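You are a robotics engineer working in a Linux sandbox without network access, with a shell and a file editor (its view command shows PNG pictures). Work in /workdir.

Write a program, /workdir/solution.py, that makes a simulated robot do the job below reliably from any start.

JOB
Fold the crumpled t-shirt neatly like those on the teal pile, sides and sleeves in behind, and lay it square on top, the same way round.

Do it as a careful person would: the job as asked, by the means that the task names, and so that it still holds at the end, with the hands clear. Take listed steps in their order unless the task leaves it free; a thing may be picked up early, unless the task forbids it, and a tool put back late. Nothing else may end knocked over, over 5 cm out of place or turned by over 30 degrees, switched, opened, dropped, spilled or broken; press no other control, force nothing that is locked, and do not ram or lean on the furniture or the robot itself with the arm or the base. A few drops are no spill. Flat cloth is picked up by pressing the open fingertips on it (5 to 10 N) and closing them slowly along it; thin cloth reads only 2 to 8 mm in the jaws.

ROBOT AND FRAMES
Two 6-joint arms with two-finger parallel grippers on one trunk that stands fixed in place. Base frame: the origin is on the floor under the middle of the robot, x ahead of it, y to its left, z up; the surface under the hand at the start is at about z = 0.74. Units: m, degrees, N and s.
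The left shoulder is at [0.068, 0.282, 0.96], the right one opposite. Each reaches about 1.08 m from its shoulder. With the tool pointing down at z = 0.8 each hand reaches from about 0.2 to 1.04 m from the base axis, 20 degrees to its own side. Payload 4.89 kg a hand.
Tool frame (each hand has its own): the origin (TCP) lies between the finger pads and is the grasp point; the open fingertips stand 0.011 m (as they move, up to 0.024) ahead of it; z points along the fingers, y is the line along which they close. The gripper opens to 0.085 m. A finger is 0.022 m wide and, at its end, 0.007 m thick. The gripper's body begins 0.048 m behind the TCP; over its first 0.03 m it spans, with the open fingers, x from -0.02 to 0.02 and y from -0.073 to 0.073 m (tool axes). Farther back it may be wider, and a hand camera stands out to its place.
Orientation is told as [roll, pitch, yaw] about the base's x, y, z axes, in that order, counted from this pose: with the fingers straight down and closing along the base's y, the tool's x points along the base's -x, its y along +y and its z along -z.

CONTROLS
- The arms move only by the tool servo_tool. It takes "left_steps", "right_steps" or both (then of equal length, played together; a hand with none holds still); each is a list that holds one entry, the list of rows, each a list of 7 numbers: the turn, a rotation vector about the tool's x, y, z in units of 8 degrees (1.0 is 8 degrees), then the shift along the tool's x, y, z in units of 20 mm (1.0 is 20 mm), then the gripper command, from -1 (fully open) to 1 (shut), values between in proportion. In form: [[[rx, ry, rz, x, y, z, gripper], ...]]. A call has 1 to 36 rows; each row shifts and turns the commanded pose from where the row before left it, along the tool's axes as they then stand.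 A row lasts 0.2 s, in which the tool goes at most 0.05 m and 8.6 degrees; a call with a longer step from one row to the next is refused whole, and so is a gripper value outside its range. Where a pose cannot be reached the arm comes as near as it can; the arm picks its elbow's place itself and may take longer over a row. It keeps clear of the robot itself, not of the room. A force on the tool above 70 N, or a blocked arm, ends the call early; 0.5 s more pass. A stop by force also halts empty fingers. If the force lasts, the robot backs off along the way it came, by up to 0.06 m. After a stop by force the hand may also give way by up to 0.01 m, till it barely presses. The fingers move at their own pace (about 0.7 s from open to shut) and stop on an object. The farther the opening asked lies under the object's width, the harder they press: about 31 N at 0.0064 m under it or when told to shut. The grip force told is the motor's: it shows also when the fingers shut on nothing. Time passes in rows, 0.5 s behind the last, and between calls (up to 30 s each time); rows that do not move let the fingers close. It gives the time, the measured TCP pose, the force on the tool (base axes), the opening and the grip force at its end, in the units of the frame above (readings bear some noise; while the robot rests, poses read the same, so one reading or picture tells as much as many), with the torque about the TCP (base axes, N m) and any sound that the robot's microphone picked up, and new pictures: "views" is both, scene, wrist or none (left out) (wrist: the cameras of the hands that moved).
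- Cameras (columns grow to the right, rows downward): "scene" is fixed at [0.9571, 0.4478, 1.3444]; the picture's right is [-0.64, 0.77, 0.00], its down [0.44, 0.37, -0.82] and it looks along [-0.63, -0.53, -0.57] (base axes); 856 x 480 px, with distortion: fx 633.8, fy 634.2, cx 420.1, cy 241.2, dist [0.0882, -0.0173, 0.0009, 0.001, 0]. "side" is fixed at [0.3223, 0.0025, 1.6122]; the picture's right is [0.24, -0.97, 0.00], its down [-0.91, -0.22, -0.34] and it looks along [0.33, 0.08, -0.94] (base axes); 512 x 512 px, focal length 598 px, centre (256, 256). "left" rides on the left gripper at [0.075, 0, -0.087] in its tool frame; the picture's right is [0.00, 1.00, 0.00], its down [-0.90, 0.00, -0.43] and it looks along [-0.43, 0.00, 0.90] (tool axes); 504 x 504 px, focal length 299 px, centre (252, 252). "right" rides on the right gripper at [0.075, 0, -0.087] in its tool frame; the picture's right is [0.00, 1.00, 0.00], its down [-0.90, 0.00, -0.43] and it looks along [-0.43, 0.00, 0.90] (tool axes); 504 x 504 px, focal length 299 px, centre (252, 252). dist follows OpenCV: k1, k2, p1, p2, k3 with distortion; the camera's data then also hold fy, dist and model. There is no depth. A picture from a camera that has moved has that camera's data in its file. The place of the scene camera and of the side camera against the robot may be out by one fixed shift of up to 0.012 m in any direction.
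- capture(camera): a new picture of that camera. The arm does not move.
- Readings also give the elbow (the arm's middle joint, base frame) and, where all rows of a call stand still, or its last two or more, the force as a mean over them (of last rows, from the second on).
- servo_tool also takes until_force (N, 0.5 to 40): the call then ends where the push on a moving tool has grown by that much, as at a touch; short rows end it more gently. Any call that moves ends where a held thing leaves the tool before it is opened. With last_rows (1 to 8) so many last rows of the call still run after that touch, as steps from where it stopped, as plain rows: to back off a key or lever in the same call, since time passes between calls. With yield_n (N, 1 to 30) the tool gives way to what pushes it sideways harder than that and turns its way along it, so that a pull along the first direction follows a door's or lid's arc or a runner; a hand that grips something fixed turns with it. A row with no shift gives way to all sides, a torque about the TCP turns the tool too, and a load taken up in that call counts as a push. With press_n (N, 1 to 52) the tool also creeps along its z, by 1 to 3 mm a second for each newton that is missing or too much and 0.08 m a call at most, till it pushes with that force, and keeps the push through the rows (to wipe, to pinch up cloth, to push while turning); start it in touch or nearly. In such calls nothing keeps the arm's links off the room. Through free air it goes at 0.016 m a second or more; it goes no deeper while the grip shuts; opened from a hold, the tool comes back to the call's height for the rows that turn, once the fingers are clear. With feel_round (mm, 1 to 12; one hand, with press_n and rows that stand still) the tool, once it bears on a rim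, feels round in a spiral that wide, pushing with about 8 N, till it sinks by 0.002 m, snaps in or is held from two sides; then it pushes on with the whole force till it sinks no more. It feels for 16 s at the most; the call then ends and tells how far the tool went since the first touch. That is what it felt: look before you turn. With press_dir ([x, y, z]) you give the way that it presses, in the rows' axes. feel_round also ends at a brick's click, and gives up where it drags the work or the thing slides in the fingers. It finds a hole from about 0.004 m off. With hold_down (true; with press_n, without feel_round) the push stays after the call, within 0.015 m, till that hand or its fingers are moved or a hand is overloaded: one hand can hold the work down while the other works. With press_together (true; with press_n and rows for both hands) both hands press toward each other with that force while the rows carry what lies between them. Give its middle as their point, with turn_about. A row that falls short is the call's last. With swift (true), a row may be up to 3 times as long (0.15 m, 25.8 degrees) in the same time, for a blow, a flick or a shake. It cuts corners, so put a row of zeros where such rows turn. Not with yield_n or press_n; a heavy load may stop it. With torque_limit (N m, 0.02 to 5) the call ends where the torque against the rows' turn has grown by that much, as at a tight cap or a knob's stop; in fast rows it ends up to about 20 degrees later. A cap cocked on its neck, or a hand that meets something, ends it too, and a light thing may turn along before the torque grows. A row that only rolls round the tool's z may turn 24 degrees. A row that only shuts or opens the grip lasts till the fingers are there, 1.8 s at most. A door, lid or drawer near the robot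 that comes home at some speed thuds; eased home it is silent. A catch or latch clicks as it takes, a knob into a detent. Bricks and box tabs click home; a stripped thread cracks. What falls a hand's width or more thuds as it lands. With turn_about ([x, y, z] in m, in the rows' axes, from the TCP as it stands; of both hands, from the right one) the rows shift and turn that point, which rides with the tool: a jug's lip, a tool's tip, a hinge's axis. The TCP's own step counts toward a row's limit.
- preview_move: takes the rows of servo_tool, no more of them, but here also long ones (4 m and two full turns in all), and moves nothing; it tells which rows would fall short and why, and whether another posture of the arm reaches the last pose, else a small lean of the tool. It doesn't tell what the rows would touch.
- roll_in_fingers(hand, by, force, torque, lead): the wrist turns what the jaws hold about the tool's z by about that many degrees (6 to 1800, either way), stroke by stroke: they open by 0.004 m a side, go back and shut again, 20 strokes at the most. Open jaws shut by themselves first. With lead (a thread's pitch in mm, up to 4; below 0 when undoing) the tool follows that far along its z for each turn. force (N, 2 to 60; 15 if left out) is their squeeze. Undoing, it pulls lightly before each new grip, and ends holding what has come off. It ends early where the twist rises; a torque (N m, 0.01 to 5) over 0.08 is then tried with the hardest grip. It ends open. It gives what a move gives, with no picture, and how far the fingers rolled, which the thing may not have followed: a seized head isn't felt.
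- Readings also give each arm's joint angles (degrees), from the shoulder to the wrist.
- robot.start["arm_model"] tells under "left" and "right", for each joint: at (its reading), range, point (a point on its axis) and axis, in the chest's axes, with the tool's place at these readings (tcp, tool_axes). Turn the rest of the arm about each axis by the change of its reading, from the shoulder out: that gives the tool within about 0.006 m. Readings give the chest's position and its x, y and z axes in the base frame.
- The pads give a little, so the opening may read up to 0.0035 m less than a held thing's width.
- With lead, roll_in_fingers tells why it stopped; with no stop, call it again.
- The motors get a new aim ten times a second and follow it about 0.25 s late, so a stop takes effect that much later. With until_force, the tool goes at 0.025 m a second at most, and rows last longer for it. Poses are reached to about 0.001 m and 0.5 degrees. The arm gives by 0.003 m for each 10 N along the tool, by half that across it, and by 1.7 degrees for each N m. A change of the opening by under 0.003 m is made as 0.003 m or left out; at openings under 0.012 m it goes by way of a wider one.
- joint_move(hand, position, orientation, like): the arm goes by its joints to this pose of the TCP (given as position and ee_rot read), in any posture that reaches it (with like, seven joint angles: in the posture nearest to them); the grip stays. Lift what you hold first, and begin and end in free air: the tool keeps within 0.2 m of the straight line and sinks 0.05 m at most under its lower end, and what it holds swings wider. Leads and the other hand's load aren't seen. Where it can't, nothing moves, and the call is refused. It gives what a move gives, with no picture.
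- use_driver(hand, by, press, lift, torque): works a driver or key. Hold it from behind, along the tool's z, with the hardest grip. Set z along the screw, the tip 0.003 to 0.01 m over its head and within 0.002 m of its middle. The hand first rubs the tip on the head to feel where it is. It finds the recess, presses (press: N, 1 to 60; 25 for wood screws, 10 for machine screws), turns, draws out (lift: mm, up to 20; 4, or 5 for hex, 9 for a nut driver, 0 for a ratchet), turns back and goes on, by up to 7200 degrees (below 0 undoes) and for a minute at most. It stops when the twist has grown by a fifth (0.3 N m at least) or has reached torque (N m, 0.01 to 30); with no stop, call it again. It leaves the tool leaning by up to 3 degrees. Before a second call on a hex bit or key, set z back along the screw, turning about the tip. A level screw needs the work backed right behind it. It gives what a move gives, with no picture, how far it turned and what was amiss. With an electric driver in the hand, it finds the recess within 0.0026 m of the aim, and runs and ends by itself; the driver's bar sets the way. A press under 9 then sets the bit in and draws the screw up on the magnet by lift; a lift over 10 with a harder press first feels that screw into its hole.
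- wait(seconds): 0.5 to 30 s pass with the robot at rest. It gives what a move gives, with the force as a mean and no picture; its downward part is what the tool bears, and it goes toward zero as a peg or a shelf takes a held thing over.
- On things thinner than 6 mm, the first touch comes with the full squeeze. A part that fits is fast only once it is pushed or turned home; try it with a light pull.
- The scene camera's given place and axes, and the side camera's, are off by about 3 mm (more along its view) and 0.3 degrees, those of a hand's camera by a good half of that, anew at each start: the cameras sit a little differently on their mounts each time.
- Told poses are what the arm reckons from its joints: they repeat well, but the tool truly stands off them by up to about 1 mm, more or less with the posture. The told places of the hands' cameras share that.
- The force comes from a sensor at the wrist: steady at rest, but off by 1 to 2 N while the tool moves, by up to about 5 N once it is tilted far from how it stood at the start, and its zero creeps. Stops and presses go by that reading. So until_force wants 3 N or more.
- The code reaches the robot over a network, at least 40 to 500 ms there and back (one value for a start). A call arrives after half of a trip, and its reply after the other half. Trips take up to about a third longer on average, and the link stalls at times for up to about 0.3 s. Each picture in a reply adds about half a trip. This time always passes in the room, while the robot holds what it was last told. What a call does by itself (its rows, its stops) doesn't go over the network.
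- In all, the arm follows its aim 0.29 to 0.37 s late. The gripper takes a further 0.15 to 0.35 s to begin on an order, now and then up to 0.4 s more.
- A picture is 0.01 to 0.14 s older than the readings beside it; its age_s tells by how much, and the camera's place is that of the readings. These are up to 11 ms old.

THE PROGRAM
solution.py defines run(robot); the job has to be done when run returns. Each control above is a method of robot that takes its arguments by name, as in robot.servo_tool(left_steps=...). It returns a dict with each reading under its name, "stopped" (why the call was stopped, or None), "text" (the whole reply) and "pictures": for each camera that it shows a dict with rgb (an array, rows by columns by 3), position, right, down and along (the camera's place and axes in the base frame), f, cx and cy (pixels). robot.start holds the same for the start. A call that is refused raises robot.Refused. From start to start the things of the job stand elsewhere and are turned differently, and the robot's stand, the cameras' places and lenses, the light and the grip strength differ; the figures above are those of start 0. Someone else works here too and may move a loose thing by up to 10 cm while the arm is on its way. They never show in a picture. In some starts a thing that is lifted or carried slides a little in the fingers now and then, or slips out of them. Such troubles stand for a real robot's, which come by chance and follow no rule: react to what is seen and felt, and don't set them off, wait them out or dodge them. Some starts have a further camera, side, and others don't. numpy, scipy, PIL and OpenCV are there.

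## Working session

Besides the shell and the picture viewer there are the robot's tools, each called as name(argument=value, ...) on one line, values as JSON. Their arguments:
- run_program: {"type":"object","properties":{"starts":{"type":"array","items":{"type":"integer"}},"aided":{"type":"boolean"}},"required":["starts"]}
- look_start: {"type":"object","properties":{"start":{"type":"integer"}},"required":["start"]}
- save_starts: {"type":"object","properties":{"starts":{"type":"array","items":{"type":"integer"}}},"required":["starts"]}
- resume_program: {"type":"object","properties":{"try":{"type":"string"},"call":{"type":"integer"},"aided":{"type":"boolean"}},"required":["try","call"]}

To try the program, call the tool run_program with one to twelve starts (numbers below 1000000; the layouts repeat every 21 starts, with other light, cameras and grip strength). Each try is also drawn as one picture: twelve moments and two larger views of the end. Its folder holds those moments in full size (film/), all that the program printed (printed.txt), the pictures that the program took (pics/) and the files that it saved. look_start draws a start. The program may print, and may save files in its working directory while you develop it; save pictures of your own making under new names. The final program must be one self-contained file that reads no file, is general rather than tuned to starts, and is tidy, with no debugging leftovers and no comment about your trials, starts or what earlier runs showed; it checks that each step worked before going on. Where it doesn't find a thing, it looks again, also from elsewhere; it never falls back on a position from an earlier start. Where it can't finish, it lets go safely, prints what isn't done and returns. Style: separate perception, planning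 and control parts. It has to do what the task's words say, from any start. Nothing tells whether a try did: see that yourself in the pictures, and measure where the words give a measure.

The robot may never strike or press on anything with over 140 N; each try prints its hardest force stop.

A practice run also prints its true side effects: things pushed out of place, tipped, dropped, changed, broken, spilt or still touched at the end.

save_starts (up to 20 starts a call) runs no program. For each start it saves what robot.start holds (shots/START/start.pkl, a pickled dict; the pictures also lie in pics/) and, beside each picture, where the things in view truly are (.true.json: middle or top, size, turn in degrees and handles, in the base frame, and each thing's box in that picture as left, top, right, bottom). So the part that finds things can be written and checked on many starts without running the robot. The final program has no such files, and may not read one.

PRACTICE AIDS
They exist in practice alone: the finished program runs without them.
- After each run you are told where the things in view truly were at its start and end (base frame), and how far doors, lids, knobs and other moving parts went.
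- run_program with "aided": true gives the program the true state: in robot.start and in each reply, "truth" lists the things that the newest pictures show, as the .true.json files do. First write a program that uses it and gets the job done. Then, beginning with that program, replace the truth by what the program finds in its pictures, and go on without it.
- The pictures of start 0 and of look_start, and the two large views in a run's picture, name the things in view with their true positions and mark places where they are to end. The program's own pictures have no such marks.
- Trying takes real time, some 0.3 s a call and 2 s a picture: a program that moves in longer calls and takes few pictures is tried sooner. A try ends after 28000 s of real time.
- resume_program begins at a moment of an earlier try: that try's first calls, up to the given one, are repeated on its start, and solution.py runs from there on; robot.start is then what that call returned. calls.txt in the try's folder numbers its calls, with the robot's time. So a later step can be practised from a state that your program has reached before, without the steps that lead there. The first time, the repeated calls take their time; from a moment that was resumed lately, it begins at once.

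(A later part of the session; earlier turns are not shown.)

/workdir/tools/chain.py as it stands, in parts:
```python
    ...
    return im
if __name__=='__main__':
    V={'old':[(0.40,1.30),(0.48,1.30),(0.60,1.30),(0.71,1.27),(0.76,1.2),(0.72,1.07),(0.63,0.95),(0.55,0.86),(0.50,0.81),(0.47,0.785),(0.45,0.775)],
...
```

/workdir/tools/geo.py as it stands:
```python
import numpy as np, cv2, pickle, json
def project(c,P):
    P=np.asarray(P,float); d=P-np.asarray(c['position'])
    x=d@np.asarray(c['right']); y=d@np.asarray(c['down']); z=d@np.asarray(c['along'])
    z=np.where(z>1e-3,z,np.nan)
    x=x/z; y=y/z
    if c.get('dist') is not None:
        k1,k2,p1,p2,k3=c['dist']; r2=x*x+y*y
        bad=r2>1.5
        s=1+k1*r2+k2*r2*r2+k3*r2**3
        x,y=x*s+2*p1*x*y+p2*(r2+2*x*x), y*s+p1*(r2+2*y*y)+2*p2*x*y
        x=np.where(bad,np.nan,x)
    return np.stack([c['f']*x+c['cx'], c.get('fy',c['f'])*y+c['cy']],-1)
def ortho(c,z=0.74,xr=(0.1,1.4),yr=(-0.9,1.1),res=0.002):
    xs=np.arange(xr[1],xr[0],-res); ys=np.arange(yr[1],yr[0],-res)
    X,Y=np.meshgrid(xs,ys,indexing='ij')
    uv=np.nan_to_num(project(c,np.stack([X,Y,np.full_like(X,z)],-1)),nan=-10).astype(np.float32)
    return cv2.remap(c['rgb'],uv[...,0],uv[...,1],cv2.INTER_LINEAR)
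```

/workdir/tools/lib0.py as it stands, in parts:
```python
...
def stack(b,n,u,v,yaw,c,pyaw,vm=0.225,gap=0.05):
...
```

View /workdir/view/a.jpg

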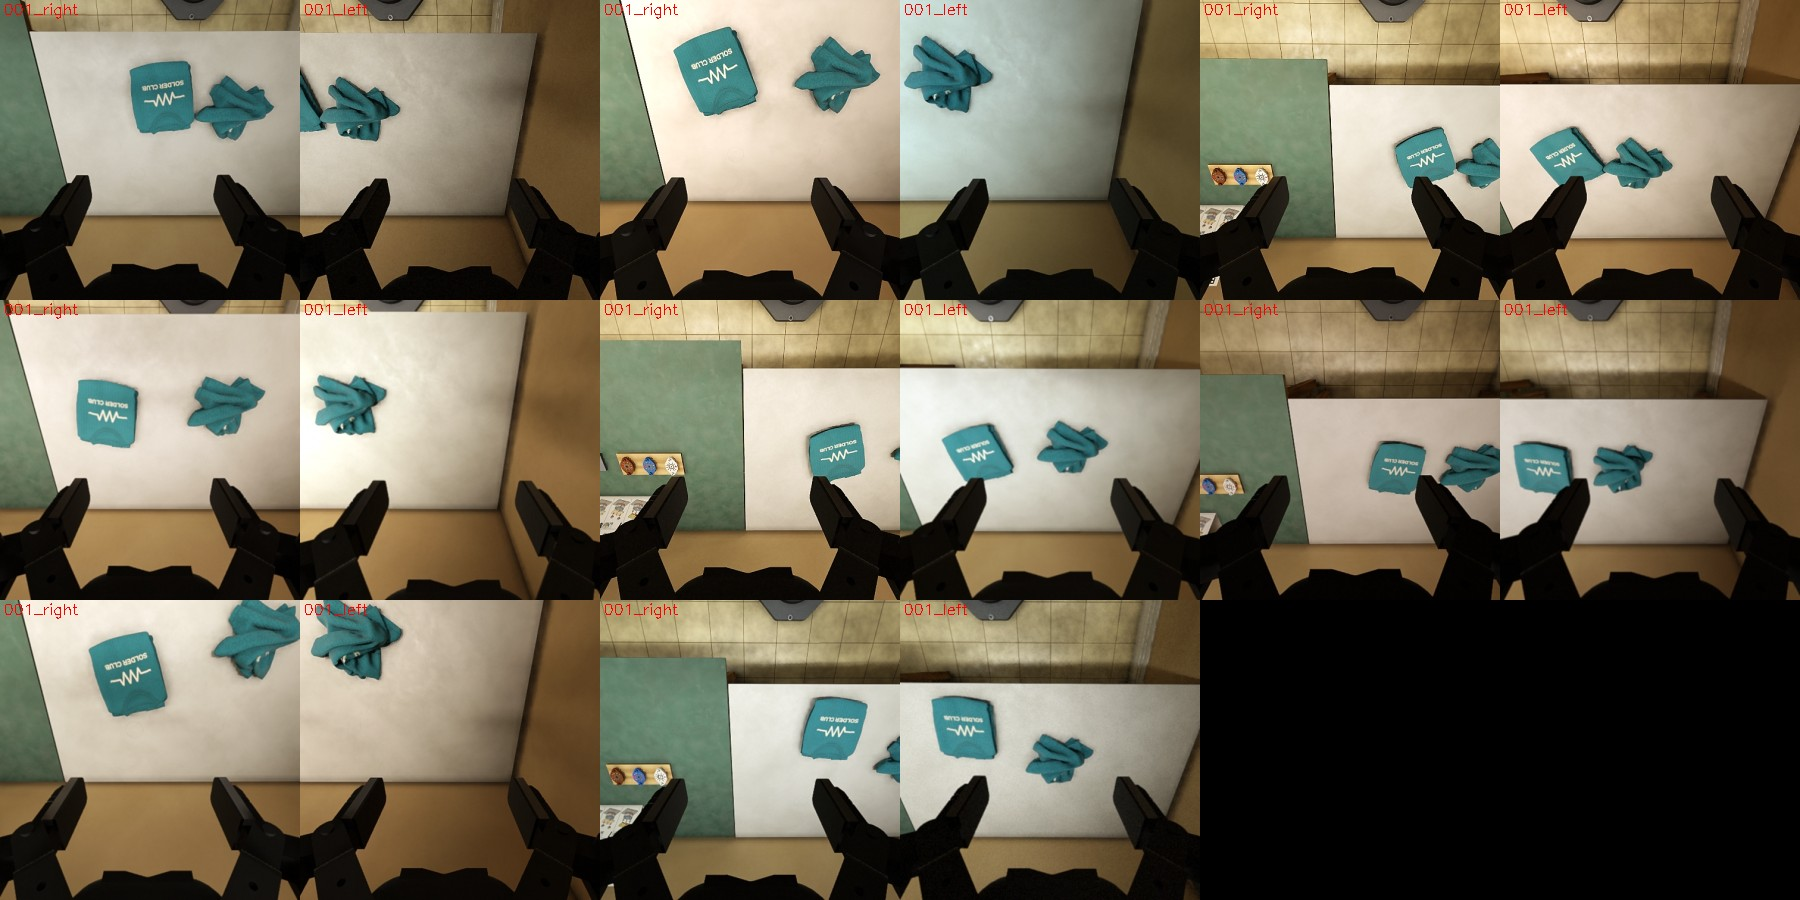

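```bash
cd /workdir; python3 - <<'E'
import pickle,glob,json,cv2,numpy as np
s=pickle.load(open('shots/0/start.pkl','rb'))
m=s['arm_model']; print(type(m),m.keys())
for h in('left','right'):
    a=m[h]; print(h,{k:(v if k in('at','range') else '') for k,v in a.items()} if isinstance(a,dict) else a)
print([k for k in s.keys()]); print({k:type(v) for k,v in s['pictures']['left'].items()})
import sys; sys.path.insert(0,'tools'); from geo import *
for d in sorted(glob.glob('runs/013_*')):
  for cam in('left','right'):
    im=cv2.imread(f'{d}/pics/001_{cam}.png')[...,::-1].astype(float); im=cv2.GaussianBlur(im,(0,0),1)
    r,g,b=im[...,0],im[...,1],im[...,2]
    t=(r<0.6*g)&(b>0.8*g)&(g>25); t[290:]=0
    t=cv2.erode(t.astype('u1'),np.ones((5,5)))>0
    print(d[-7:],cam,t.sum(),'r/g',np.percentile((r/g)[t],[5,50,95]).round(2),'b/g',np.percentile((b/g)[t],[5,50,95]).round(2),'g',np.percentile(g[t],[5,50,95]).round(),'table',im[330,252].round(),'bench',im[200,10].round() if cam=='right' else '')
E
```

```text
<class 'dict'> dict_keys(['left', 'right'])
left {'at': [-3.44, 9.51, 0.0, 99.51, 109.03, 89.97, -3.42], 'range': [[-170.0, 170.0], [-95.0, 112.0], [0.0, 0.0], [2.0, 164.0], [-66.0, 273.0], [-170.0, 170.0], [-175.0, 175.0]], 'point': '', 'axis': '', 'slides': '', 'tcp': '', 'tool_axes': ''}
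right {'at': [14.81, 6.67, 0.0, 96.85, 103.53, 90.0, 14.76], 'range': [[-170.0, 170.0], [-95.0, 112.0], [0.0, 0.0], [2.0, 164.0], [-66.0, 273.0], [-170.0, 170.0], [-175.0, 175.0]], 'point': '', 'axis': '', 'slides': '', 'tcp': '', 'tool_axes': ''}
['stopped', 'text', 't', 'left_position', 'left_ee_rot', 'left_force', 'left_moment', 'left_finger_gap', 'left_grip_force', 'left_joint angles', 'left_elbow', 'right_position', 'right_ee_rot', 'right_force', 'right_moment', 'right_finger_gap', 'right_grip_force', 'right_joint angles', 'right_elbow', 'chest position', 'chest axes', 'pictures', 'arm_model']
{'position': <class 'numpy.ndarray'>, 'right': <class 'numpy.ndarray'>, 'down': <class 'numpy.ndarray'>, 'along': <class 'numpy.ndarray'>, 'f': <class 'float'>, 'cx': <class 'float'>, 'cy': <class 'float'>, 'age_s': <class 'float'>, 'rgb': <class 'numpy.ndarray'>}
_start0 left 6707 r/g [0.4  0.46 0.53] b/g [0.99 1.01 1.03] g [ 52. 100. 130.] table [128. 117.  97.] bench 
_start0 right 13339 r/g [0.41 0.43 0.47] b/g [1.02 1.03 1.04] g [ 76. 109. 124.] table [182. 175. 158.] bench [ 97. 123. 100.]
start11 left 7600 r/g [0.42 0.47 0.56] b/g [0.97 1.   1.01] g [ 53. 101. 131.] table [115.  83.  47.] bench 
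start11 right 17376 r/g [0.43 0.45 0.51] b/g [0.99 1.01 1.02] g [ 94. 114. 139.] table [159. 126.  78.] bench [101. 118.  93.]
start17 left 9741 r/g [0.38 0.44 0.48] b/g [1.03 1.05 1.07] g [ 64. 131. 142.] table [189. 184. 171.] bench 
start17 right 6792 r/g [0.4  0.44 0.47] b/g [1.05 1.06 1.07] g [ 97. 138. 145.] table [209. 208. 196.] bench [ 94. 123. 100.]
_start2 left 7965 r/g [0.33 0.4  0.5 ] b/g [1.04 1.07 1.09] g [ 49. 101. 132.] table [103. 105.  92.] bench 
_start2 right 16322 r/g [0.45 0.47 0.51] b/g [0.98 0.99 1.  ] g [ 93. 128. 146.] table [199. 179. 155.] bench [138. 159. 125.]
_start4 left 5989 r/g [0.41 0.5  0.55] b/g [0.97 0.99 1.  ] g [ 53. 131. 152.] table [210. 193. 171.] bench 
_start4 right 5078 r/g [0.45 0.49 0.54] b/g [0.98 0.99 1.  ] g [ 97. 142. 151.] table [225. 215. 195.] bench [127. 148. 114.]
_start5 left 5183 r/g [0.42 0.48 0.57] b/g [0.98 1.01 1.02] g [ 61. 122. 150.] table [163. 148. 122.] bench 
_start5 right 12065 r/g [0.45 0.49 0.53] b/g [1.   1.01 1.01] g [ 87. 132. 153.] table [207. 193. 173.] bench [137. 152. 124.]
_start6 left 8419 r/g [0.39 0.45 0.5 ] b/g [1.03 1.04 1.05] g [ 68. 124. 155.] table [203. 198. 184.] bench 
_start6 right 3852 r/g [0.47 0.5  0.55] b/g [0.98 0.99 1.  ] g [129. 143. 151.] table [226. 215. 197.] bench [126. 145. 114.]
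_start8 left 4157 r/g [0.38 0.47 0.53] b/g [1.02 1.03 1.05] g [ 47. 103. 138.] table [162. 151. 135.] bench 
_start8 right 4080 r/g [0.43 0.48 0.52] b/g [1.   1.01 1.02] g [ 56.  96. 121.] table [197. 181. 166.] bench [105. 117.  95.]
```

```bash
cd /workdir; cat > tools/t4.py <<'E'
import sys; sys.path.insert(0,'tools')
from geo import *
def rect(f,c,yaw,z,half=0.15,res=0.0004):
    cam=json.load(open(f[:-4]+'.json')); im=cv2.imread(f); a=np.radians(yaw); F=np.array([np.cos(a),np.sin(a)]); L=np.array([-F[1],F[0]])
    s=np.arange(half,-half,-res); A,B=np.meshgrid(s,s,indexing='ij')
    P=np.array(c)+A[...,None]*F+B[...,None]*L
    uv=project(cam,np.dstack([P,np.full_like(A,z)])).astype('f4')
    o=cv2.remap(im,uv[...,0],uv[...,1],cv2.INTER_CUBIC)
    for t in np.arange(-0.14,0.141,0.02):
        k=int((half-t)/res); cv2.putText(o,f'{t*100:.0f}',(0,k+4),0,0.4,(0,0,255),1); cv2.putText(o,f'{t*100:.0f}',(k-8,10),0,0.4,(0,0,255),1)
        for t2 in np.arange(-0.14,0.141,0.02): cv2.circle(o,(k,int((half-t2)/res)),1,(0,0,255),-1)
    return o
if __name__=='__main__':
    cv2.imwrite('view/a.jpg',np.hstack([rect('runs/012_start0/pics/061_right.png',(0.587,-0.219),8,0.781),rect('runs/010_start0/pics/043_left.png',(0.78,0.213),-3,0.743),rect('runs/012_start0/pics/070_right.png',(0.587,-0.219),8,0.805)]))
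E
python3 tools/t4.py
```

```text
(no output)
```

View /workdir/view/a.jpg

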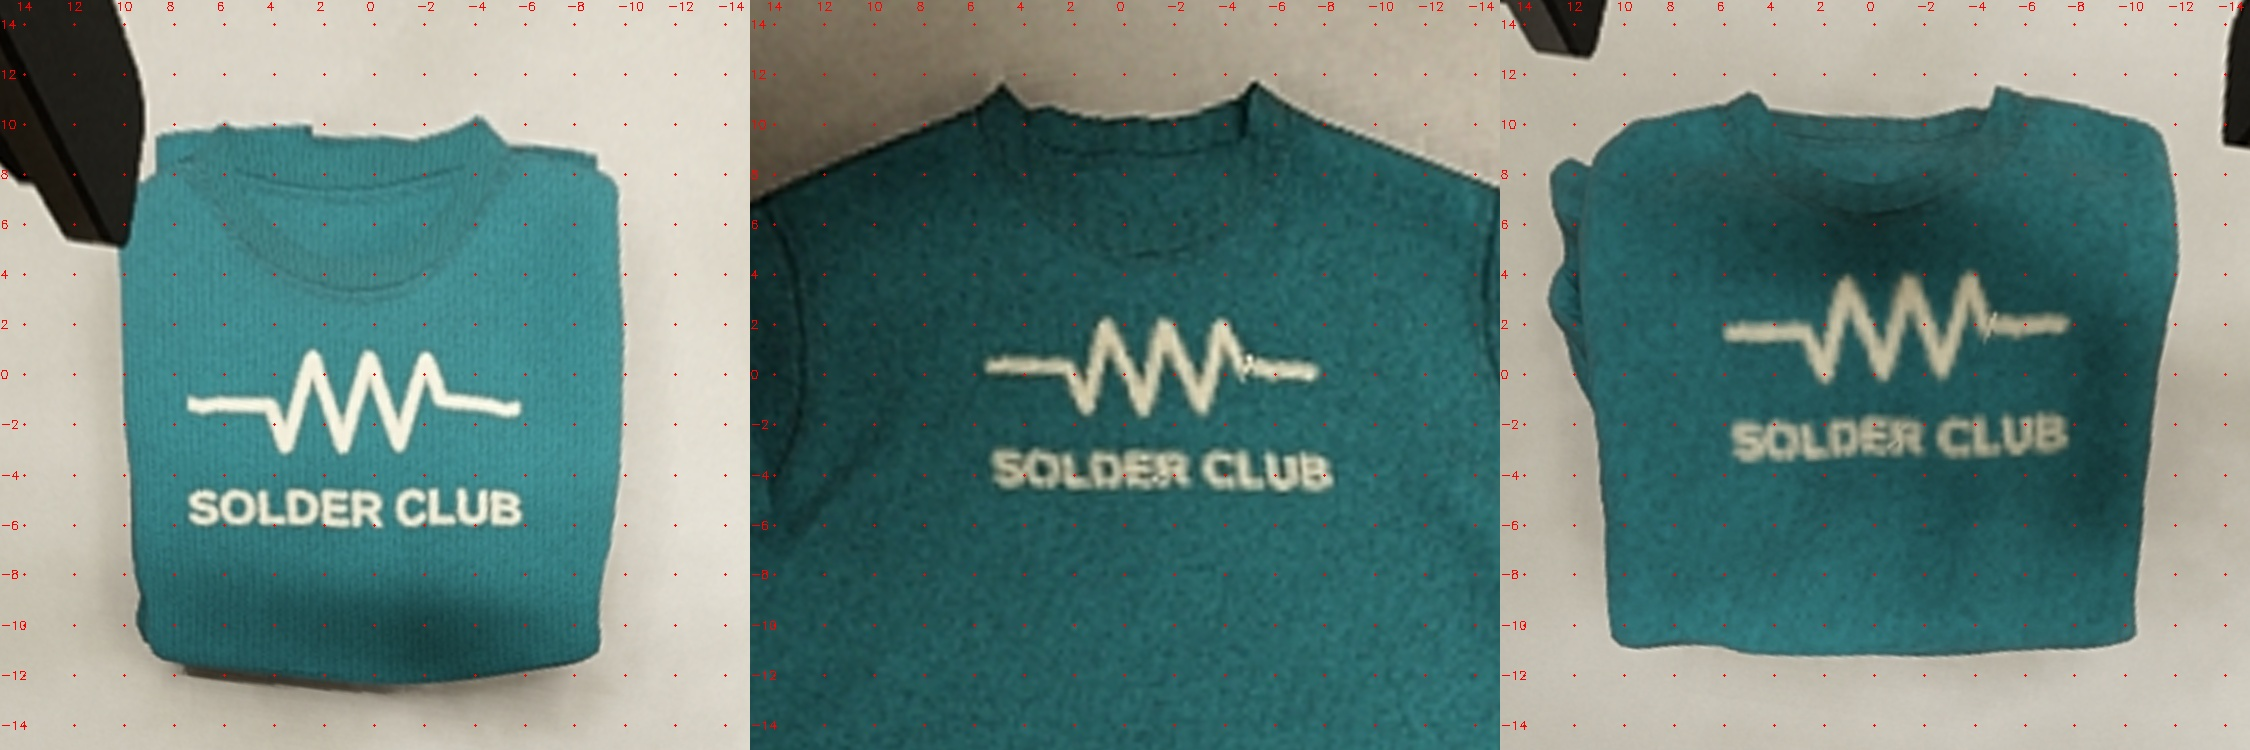

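```bash
cd /workdir; python3 - <<'E'
import json,glob
for s in (0,2,5,9,11,17):
    seen=set()
    for f in glob.glob(f'shots/{s}/pics/*.true.json'):
        d=json.load(open(f)); T=d['things'] if isinstance(d,dict) else d
        for t in T:
            if 'folded' in t['name']:
                k=json.dumps({k:v for k,v in t.items() if 'box' not in k})
                if k not in seen: seen.add(k); print(s,k)
E
cat > tools/t5.py <<'E'
exec(open('tools/t4.py').read().split("if __name__")[0])
A=[rect('runs/013_start0/pics/001_right.png',(0.587,-0.219),8,0.775,res=0.0007),rect('runs/013_start2/pics/001_right.png',(0.505,-0.364),20,0.775,res=0.0007),rect('runs/013_start5/pics/001_right.png',(0.637,-0.415),-8,0.775,res=0.0007),rect('runs/013_start11/pics/001_right.png',(0.517,-0.323),16,0.775,res=0.0007)]
B=[rect('runs/013_start17/pics/001_right.png',(0.697,0.049),-3,0.775,res=0.0007),rect('runs/013_start17/pics/001_left.png',(0.697,0.049),-3,0.775,res=0.0007),rect('runs/013_start6/pics/001_right.png',(0.799,0.083),18,0.775,res=0.0007),rect('runs/013_start6/pics/001_left.png',(0.799,0.083),18,0.775,res=0.0007)]
cv2.imwrite('view/a.jpg',np.vstack([np.hstack(A),np.hstack(B)]))
E
python3 tools/t5.py
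```

```text
0 {"name": "folded teal t-shirt", "centre": [0.587, -0.219, 0.771], "size": [0.215, 0.244, 0.021], "yaw": -82.0, "tilt": 0, "foot_top_z": [0.761, 0.781]}
0 {"name": "folded teal t-shirt", "centre": [0.599, -0.207, 0.75], "size": [0.215, 0.244, 0.021], "yaw": -84.0, "tilt": 0, "foot_top_z": [0.738, 0.762]}
2 {"name": "folded teal t-shirt", "centre": [0.505, -0.364, 0.771], "size": [0.215, 0.244, 0.021], "yaw": -70.0, "tilt": 0, "foot_top_z": [0.761, 0.781]}
2 {"name": "folded teal t-shirt", "centre": [0.514, -0.353, 0.75], "size": [0.215, 0.244, 0.021], "yaw": -72.0, "tilt": 0, "foot_top_z": [0.738, 0.762]}
5 {"name": "folded teal t-shirt", "centre": [0.637, -0.415, 0.771], "size": [0.215, 0.244, 0.021], "yaw": -98.0, "tilt": 0, "foot_top_z": [0.761, 0.781]}
5 {"name": "folded teal t-shirt", "centre": [0.646, -0.419, 0.75], "size": [0.215, 0.244, 0.021], "yaw": -100.0, "tilt": 0, "foot_top_z": [0.738, 0.762]}
9 {"name": "folded teal t-shirt", "centre": [0.488, -0.232, 0.771], "size": [0.215, 0.244, 0.021], "yaw": -59.0, "tilt": 0, "foot_top_z": [0.761, 0.781]}
9 {"name": "folded teal t-shirt", "centre": [0.493, -0.224, 0.75], "size": [0.215, 0.244, 0.021], "yaw": -62.0, "tilt": 0, "foot_top_z": [0.738, 0.762]}
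11 {"name": "folded teal t-shirt", "centre": [0.517, -0.323, 0.771], "size": [0.215, 0.244, 0.021], "yaw": -74.0, "tilt": 0, "foot_top_z": [0.761, 0.781]}
11 {"name": "folded teal t-shirt", "centre": [0.527, -0.31, 0.75], "size": [0.215, 0.244, 0.021], "yaw": -77.0, "tilt": 0, "foot_top_z": [0.738, 0.762]}
17 {"name": "folded teal t-shirt", "centre": [0.697, 0.049, 0.771], "size": [0.215, 0.244, 0.021], "yaw": -93.0, "tilt": 0, "foot_top_z": [0.761, 0.781]}
17 {"name": "folded teal t-shirt", "centre": [0.706, 0.049, 0.75], "size": [0.215, 0.244, 0.021], "yaw": -96.0, "tilt": 0, "foot_top_z": [0.738, 0.762]}
```

View /workdir/view/a.jpg

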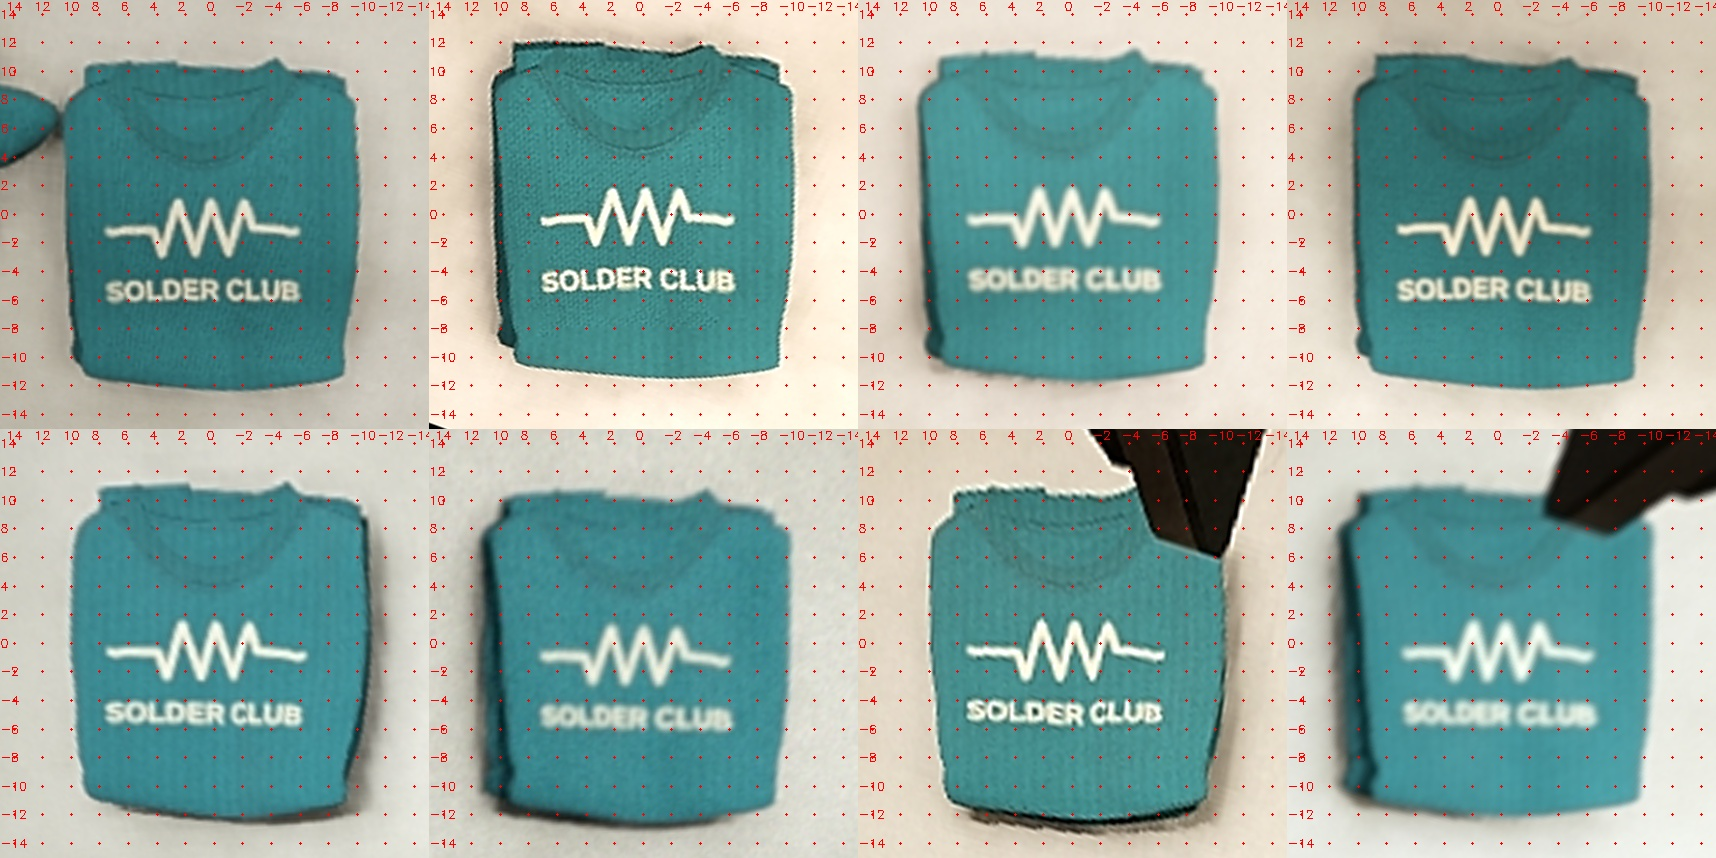

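```bash
mkdir -p /workdir/src; cd /workdir; cat > src/a_base.py <<'E'
"""Unfold a crumpled t-shirt, fold it like those on the pile and lay it on top.

The shirt is shaken out by hanging it from its corners and laid face up. Its sides are tucked in
behind; it is then lifted across its middle and laid on the pile, so that the hem half goes under.
Before every step the hand cameras look at the shirt, and its state decides which step comes next.
Units are metres and degrees; headings are counted from the base's x towards its y.
"""
import cv2
import numpy as np
from scipy.spatial.transform import Rotation

HANDS = ("left", "right")
SIDE = {"left": 1, "right": -1}
OTHER = {"left": "right", "right": "left"}

TABLE_Z = 0.74
PILE_Z = 0.781              # top of the pile
PILE_HALF = (0.122, 0.108)  # half length and half width of a folded shirt
PILE_PRINT = (-0.007, 0.004)  # the middle of the zigzag, from the middle of a folded shirt

BODY_HALF = 0.174           # half width of the shirt's body
SLEEVE_HALF = 0.255         # half span of its sleeves
HEM_TO_PRINT = 0.347
PRINT_TO_COLLAR = 0.112
LENGTH = HEM_TO_PRINT + PRINT_TO_COLLAR
SIDE_FOLD = 0.101           # the side folds, from the shirt's middle line
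CROSS_FOLD = 0.122          # the cross fold, below the zigzag
SHOULDER = 0.05             # where a side fold is held, above the zigzag

ZIGZAG = [(0, 0.066), (0, 0.036), (-0.018, 0.03), (0.018, 0.0185), (-0.018, 0.007),
          (0.018, -0.004), (-0.018, -0.015), (0.018, -0.026), (0, -0.033), (0, -0.066)]
LETTERING = [(-0.036, 0.067), (-0.036, -0.067), (-0.049, -0.067), (-0.049, 0.067)]


class StepFailed(Exception):
    """A step did not go as planned; the shirt has to be looked at again."""


# ------------------------------------------------------------------------------------------------
# Geometry
# ------------------------------------------------------------------------------------------------

def unit(heading):
    angle = np.radians(heading)
    return np.stack([np.cos(angle), np.sin(angle)], -1)


def heading_of(vector):
    return np.degrees(np.arctan2(vector[..., 1], vector[..., 0]))


def wrapped(angle, period=360):
    return (angle + period / 2) % period - period / 2


def distance(a, b):
    return np.linalg.norm(np.subtract(a, b), axis=-1)


def box(ahead, left, spacing):
    """A grid of (ahead, left) points that fills a rectangle."""
    steps = [np.linspace(low, high, int(abs(high - low) / spacing) + 2) for low, high in (ahead, left)]
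    return np.stack(np.meshgrid(*steps), -1).reshape(-1, 2)


class Frame:
    """A place and a heading on the table. For a shirt, ahead is from the hem to the collar."""

    def __init__(self, origin, heading):
        self.origin = np.asarray(origin, float)
        self.heading = heading
        self.ahead = unit(heading)
        self.left = unit(heading + 90)

    def at(self, ahead, left=0.0):
        return self.origin + ahead * self.ahead + left * self.left

    def moved(self, ahead, left=0.0):
        return Frame(self.at(ahead, left), self.heading)

    def to_table(self, points):
        return self.origin + np.asarray(points) @ np.stack([self.ahead, self.left])

    def to_local(self, points):
        return (points - self.origin) @ np.stack([self.ahead, self.left]).T


def across(right, left):
    """The frame midway between a right and a left point."""
    return Frame((right + left) / 2, heading_of(left - right) - 90)


def pose(point, z, yaw=0.0, lean=(0.0, 0.0)):
    """A tool pose: x, y, z, yaw, and the way that the fingers lean (a level vector, in degrees).

    The fingers close across the yaw; the camera is on the side that the yaw points away from.
    """
    point, lean = np.asarray(point, float), np.asarray(lean, float)
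    parts = point[..., 0], point[..., 1], z, yaw, lean[..., 0], lean[..., 1]
    return np.stack(np.broadcast_arrays(*parts), -1)


def shifted(start, level=(0.0, 0.0), up=0.0):
    return start + pose(level, up)


DOWNWARD = np.diag([-1.0, 1.0, -1.0])


def tool_axes(poses):
    flat = np.reshape(poses, (-1, 6))
    lean = Rotation.from_rotvec(flat[:, [5, 4, 3]] * [1, -1, 0], degrees=True)
    yaw = Rotation.from_rotvec(flat[:, [5, 4, 3]] * [0, 0, 1], degrees=True)
    return ((lean * yaw).as_matrix() @ DOWNWARD).reshape(*np.shape(poses)[:-1], 3, 3)


def pose_from_reading(position, roll_pitch_yaw, near_yaw):
    axes = Rotation.from_euler("xyz", roll_pitch_yaw, degrees=True).as_matrix() @ DOWNWARD
    lean = unit(heading_of(axes[:2, 2])) * np.degrees(np.arccos(np.clip(-axes[2, 2], -1, 1)))
    upright = DOWNWARD @ tool_axes(pose((0, 0), 0, 0, lean)).T @ axes
    yaw = heading_of(-upright[:2, 0])
    return pose(position[:2], position[2], near_yaw + wrapped(yaw - near_yaw), lean)


E
cat > src/b_see.py <<'E'
# ------------------------------------------------------------------------------------------------
# Perception
# ------------------------------------------------------------------------------------------------

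CELL = 0.002
GRID_XS = np.arange(0.1, 1.4, CELL)
GRID_YS = np.arange(-0.8, 1.1, CELL)
GRID = np.stack(np.meshgrid(GRID_XS, GRID_YS, indexing="ij"), -1).astype(np.float32)
FINGERTIP_ROW = 283         # a hand camera sees its own fingers below this row
PRINT_SCORE = 0.62          # least correlation that counts as the whole print


def disc(radius):
    size = 2 * round(radius / CELL) + 1
    return cv2.getStructuringElement(cv2.MORPH_ELLIPSE, (size, size))


def morphed(mask, operation, radius):
    return cv2.morphologyEx(mask.astype(np.uint8), operation, disc(radius)) > 0


def blobs(mask):
    """The connected parts of a mask, as an image of labels and the area of each label."""
    _, labels, stats, _ = cv2.connectedComponentsWithStats(mask.astype(np.uint8), connectivity=4)
    areas = stats[:, cv2.CC_STAT_AREA] * CELL ** 2
    areas[0] = 0
    return labels, areas


def sample(mask, points):
    index = np.rint((points - GRID[0, 0]) / CELL).astype(int)
    index = np.clip(index, 0, np.subtract(mask.shape, 1))
    return mask[index[..., 0], index[..., 1]]


class TopView:
    """A hand camera's picture as a map of one level plane, with the cloth and its print marked."""

    def __init__(self, picture, height, jaws_open=True):
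        self.eye = np.asarray(picture["position"])
        self.height = height
        rays = np.dstack([GRID, np.full(GRID.shape[:2], height)]) - self.eye
        depth = np.maximum(rays @ picture["along"], 1e-3)
        column = picture["cx"] + picture["f"] * (rays @ picture["right"]) / depth
        row = picture["cy"] + picture["f"] * (rays @ picture["down"]) / depth
        rows, columns = picture["rgb"].shape[:2]
        between_fingers = jaws_open & (abs(column - columns / 2) < 80) & (row < 430)
        self.seen = ((column > 1) & (column < columns - 2) & (row > 1)
                     & ((row < FINGERTIP_ROW) | between_fingers))

        smooth = cv2.GaussianBlur(picture["rgb"].astype(np.float32), (0, 0), 0.8)
        mapped = cv2.remap(smooth, column.astype(np.float32), row.astype(np.float32), cv2.INTER_LINEAR)
        red, green, blue = np.moveaxis(mapped + 1, -1, 0)
        redness = 2 * red / (green + blue)
        self.blueness = blue / green
        teal = self.seen & (redness < 0.7) & (abs(self.blueness - 1.05) < 0.22) & (green > 12)
        teal = morphed(teal, cv2.MORPH_OPEN, CELL)
        labels, areas = blobs(~teal)
        self.cloth = teal | (areas[labels] < 0.003)
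        inner = morphed(self.cloth, cv2.MORPH_ERODE, 0.006)
        self.ink = (np.clip((redness - 0.58) / 0.35, 0, 1) * inner).astype(np.float32)

    def pile_shadow(self, pile, margin=0.012):
        """The cells that the pile covers or hides."""
        corners = pile.to_table(box(*[(-half - margin, half + margin) for half in PILE_HALF], 1.0))
        scales = [(self.eye[2] - self.height) / (self.eye[2] - z) for z in (TABLE_Z, PILE_Z)]
        points = np.vstack([self.eye[:2] + scale * (corners - self.eye[:2]) for scale in scales])
        hull = cv2.convexHull(np.rint((points - GRID[0, 0]) / CELL)[:, ::-1].astype(np.int32))
        return cv2.fillConvexPoly(np.zeros(GRID.shape[:2], np.uint8), hull, 1) > 0

    def differs_from(self, other, point, radius):
        """Whether the cloth or its print round a point lies otherwise than in another view."""
        region = self.seen & other.seen & (distance(GRID, point) < radius)
        change = morphed((self.cloth != other.cloth) & region, cv2.MORPH_OPEN, 0.007)
        return change.sum() * CELL ** 2 > 0.0004


def print_template(heading, half=42):
    frame = Frame((0, 0), heading)
    image = np.zeros((2 * half + 1, 2 * half + 1), np.uint8)
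    zigzag, lettering = (np.rint(16 * (frame.to_table(shape)[:, ::-1] / CELL + half)).astype(np.int32)
                         for shape in (ZIGZAG, LETTERING))
    cv2.polylines(image, [zigzag], False, 255, 2, cv2.LINE_AA, 4)
    cv2.fillConvexPoly(image, lettering, 200, cv2.LINE_AA, 4)
    return cv2.GaussianBlur(image.astype(np.float32), (0, 0), 1.2)


def find_print(view, region):
    """The frame of the print (at the middle of the zigzag) within a region of a view, or None."""
    ink = view.ink * region
    cells = np.argwhere(ink > 0.5)
    if len(cells) * CELL ** 2 < 0.0006:
        return None
    low, high = cells.min(0), cells.max(0) + 1
    border = 60
    patch = np.pad(ink[low[0]:high[0], low[1]:high[1]], border)
    patch = cv2.GaussianBlur(patch, (0, 0), 1.2) + np.indices(patch.shape).sum(0) % 2 * np.float32(0.05)

    def match(heading):
        template = print_template(heading)
        scores = cv2.matchTemplate(patch.astype(np.float32), template, cv2.TM_CCOEFF_NORMED)
        _, score, _, (column, row) = cv2.minMaxLoc(scores)
        cell = low - border + (row, column) + len(template) // 2
        return score, heading, *(GRID[0, 0] + cell * CELL)

    coarse = max(map(match, np.arange(-180.0, 180, 5)))[1]
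    score, heading, x, y = max(map(match, coarse + np.arange(-4, 4.1, 0.5)))
    return Frame((x, y), heading) if score > PRINT_SCORE else None


def find_pile(picture, near=None, jaws_open=True):
    """The frame of the pile's top, or None. It is a print with a folded shirt's outline round it."""
    view = TopView(picture, PILE_Z - 0.002, jaws_open)
    region = view.seen if near is None else distance(GRID, near.origin) < 0.2
    length, width = PILE_HALF
    inside = box((0.03 - length, length - 0.035), (0.025 - width, width - 0.025), 0.01)
    beyond = box((-length - 0.045, -length - 0.03), (-width, width), 0.01)
    for _ in range(2):
        mark = find_print(view, region)
        if mark is None:
            break
        pile = mark.moved(-PILE_PRINT[0], -PILE_PRINT[1])
        filled = sample(view.cloth | ~view.seen, pile.to_table(inside)).mean()
        if filled > 0.97 and sample(view.cloth, pile.to_table(beyond)).mean() < 0.6:
            return pile
        region = region & (distance(GRID, mark.origin) > 0.09)
    return None


def find_table(picture, inside):
    """The near, far and left bounds of the table, traced from a point on it."""
    view = TopView(picture, TABLE_Z)
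    bare = view.seen & ~morphed(view.cloth, cv2.MORPH_DILATE, 0.012)
    tint = np.median(view.blueness[bare & (distance(GRID, inside) < 0.2)])
    off_table = bare & (view.blueness < 0.86 * tint)

    def bound(axis, way, half_band):
        band = abs(GRID[..., 1 - axis] - inside[1 - axis]) < half_band
        seen, off = ((mask & band).sum(1 - axis) for mask in (view.seen, off_table))
        coordinates = (GRID_XS, GRID_YS)[axis]
        ends = coordinates[(way * (coordinates - inside[axis]) > 0) & (off >= 0.6 * seen)]
        return way * np.min(way * ends, initial=np.max(way * coordinates))

    return bound(0, -1, 0.25), bound(0, 1, 0.25), bound(1, 1, 0.1)


class Shirt:
    """The loose shirt as one picture shows it."""

    def __init__(self, picture, pile):
        self.view = TopView(picture, TABLE_Z + 0.005)
        loose = morphed(self.view.cloth & ~self.view.pile_shadow(pile), cv2.MORPH_OPEN, 0.004)
        labels, areas = blobs(loose)
        self.area = areas.max()
        self.found = self.area > 0.002
        if not self.found:
            return
        self.mask = labels == areas.argmax()
        self.points = GRID[self.mask].astype(float)
        self.middle = self.points.mean(0)
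        self.whole = not (morphed(self.mask, cv2.MORPH_DILATE, 0.006) & ~self.view.seen).any()
        self.mark = find_print(self.view, self.mask)

    def cover(self, frame, ahead, left):
        """The share of a rectangle that the shirt covers."""
        return sample(self.mask, frame.to_table(box(ahead, left, 0.004))).mean()

    def tip(self, scores):
        """The corner with the highest score, heading into the cloth."""
        corner = self.points[np.argmax(scores)]
        inward = self.points[distance(self.points, corner) < 0.045].mean(0) - corner
        return Frame(corner, heading_of(inward))

    def near_corners(self, heading):
        """The right and the left corner of the end that lies away from a heading."""
        return [self.points[np.argmax(self.points @ unit(heading + side * 140))] for side in (-1, 1)]

    def hem(self, heading, width=2 * BODY_HALF, tolerance=0.035):
        """The frame of a straight, square-cornered end of about this width, or None."""
        right, left = self.near_corners(heading)
        right, left = self.near_corners(across(right, left).heading)
        frame, half = across(right, left), distance(right, left) / 2
        if abs(2 * half - width) > tolerance:
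            return None
        filled = self.cover(frame, (0.012, 0.05), (0.025 - half, half - 0.025))
        beyond = self.cover(frame, (-0.04, -0.018), (-half, half))
        beside = max(self.cover(frame, (0, 0.05), (side * (half + 0.025), side * (half + 0.04)))
                     for side in (-1, 1))
        return frame if filled > 0.9 and beyond < 0.1 and beside < 0.2 else None

    def edge_behind(self, frame, left):
        """How far ahead in a frame the cloth begins, on a line at this distance to the left."""
        local = frame.to_local(self.points)
        return local[abs(local[:, 1] - left) < 0.02, 0].min()


E
cat > tools/t6.py <<'E'
import json,glob,time,pickle
exec(open('src/a_base.py').read()+open('src/b_see.py').read())
def load(f):
    c={k:(np.array(v) if isinstance(v,list) else v) for k,v in json.load(open(f[:-4]+'.json')).items()}; c['rgb']=cv2.imread(f)[...,::-1].copy(); return c
def fs(f): return None if f is None else (f.origin.round(3).tolist(),round(float(f.heading),1))
if __name__=='__main__':
  for d in sorted(glob.glob('runs/013_*')):
    t=time.time(); L,R=load(d+'/pics/001_left.png'),load(d+'/pics/001_right.png')
    pl,pr=find_pile(L),find_pile(R); pile=pr or pl
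    s=Shirt(L,pile)
    print(d,fs(pl),fs(pr),s.area.round(3),s.middle.round(3),s.whole,fs(s.mark),np.round(find_table(L,s.middle),3),round(time.time()-t,1))
  pile=Frame((0.587,-0.219),8)
  for f in ['runs/010_start0/pics/043_left.png','runs/010_start0/pics/051_left.png','runs/012_start0/pics/061_left.png']:
    s=Shirt(load(f),pile); print(f,s.area,fs(s.mark),fs(s.hem(0)),s.near_corners(0),s.whole)
  for f in ['runs/012_start0/pics/067_left.png','runs/012_start0/pics/067_right.png','runs/012_start0/pics/061_right.png']: print(f,fs(find_pile(load(f),pile,False)))
E
python3 tools/t6.py
```

```text
runs/013_start0 None ([0.583, -0.217], 8.0) 0.035 [0.63  0.031] True None [0.382 1.136 0.624] 0.5
runs/013_start11 None ([0.514, -0.324], 15.0) 0.033 [0.409 0.068] False None [0.308 0.94  0.626] 0.5
runs/013_start17 ([0.693, 0.051], -4.5) ([0.697, 0.046], -4.0) 0.036 [0.827 0.393] True None [0.53  1.292 0.932] 0.4
runs/013_start2 None ([0.51, -0.363], 19.5) 0.037 [0.515 0.014] True None [0.306 1.042 0.626] 0.5Traceback (most recent call last):
  File "/workdir/tools/t6.py", line 10, in <module>
    s=Shirt(L,pile)
  File "<string>", line 276, in __init__
  File "<string>", line 189, in pile_shadow
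AttributeError: 'NoneType' object has no attribute 'to_table'
```

```bash
cd /workdir; cat > tools/t7.py <<'E'
exec(open('tools/t6.py').read().split("if __name__")[0])
import builtins
src=open('src/b_see.py').read().replace("    return Frame((x, y), heading) if score","    print('   score',round(score,2),heading,round(x,3),round(y,3))\n    return Frame((x, y), heading) if score")
exec(src)
ims=[]
for d in sorted(glob.glob('runs/013_*')):
  for c in('left','right'):
    print(d,c); p=load(d+f'/pics/001_{c}.png'); pile=find_pile(p)
    if d[-2:] in('t4','t6'):
        v=TopView(p,0.779); ims.append(np.dstack([v.ink*255,v.cloth*100,v.seen*60]).astype('u1')[250:500,330:650][::-1,::-1])
cv2.imwrite('view/a.png',cv2.resize(np.hstack(ims),None,fx=1.4,fy=1.4))
E
python3 tools/t7.py
```

```text
runs/013_start0 left
runs/013_start0 right
   score 0.96 8.0 0.576 -0.214
runs/013_start11 left
runs/013_start11 right
   score 0.96 15.0 0.506 -0.322
runs/013_start17 left
   score 0.96 -4.5 0.686 0.056
runs/013_start17 right
   score 0.96 -4.0 0.69 0.05
runs/013_start2 left
runs/013_start2 right
   score 0.96 19.5 0.502 -0.362
runs/013_start4 left
   score 0.63 27.0 0.81 0.04
runs/013_start4 right
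   score 0.63 -154.5 0.732 0.008
runs/013_start5 left
runs/013_start5 right
   score 0.63 172.5 0.55 -0.396
runs/013_start6 left
   score 0.63 -163.0 0.71 0.058
runs/013_start6 right
   score 0.96 17.5 0.79 0.082
runs/013_start8 left
   score 0.62 -7.5 0.858 -0.068
runs/013_start8 right
   score 0.63 172.5 0.772 -0.052
```

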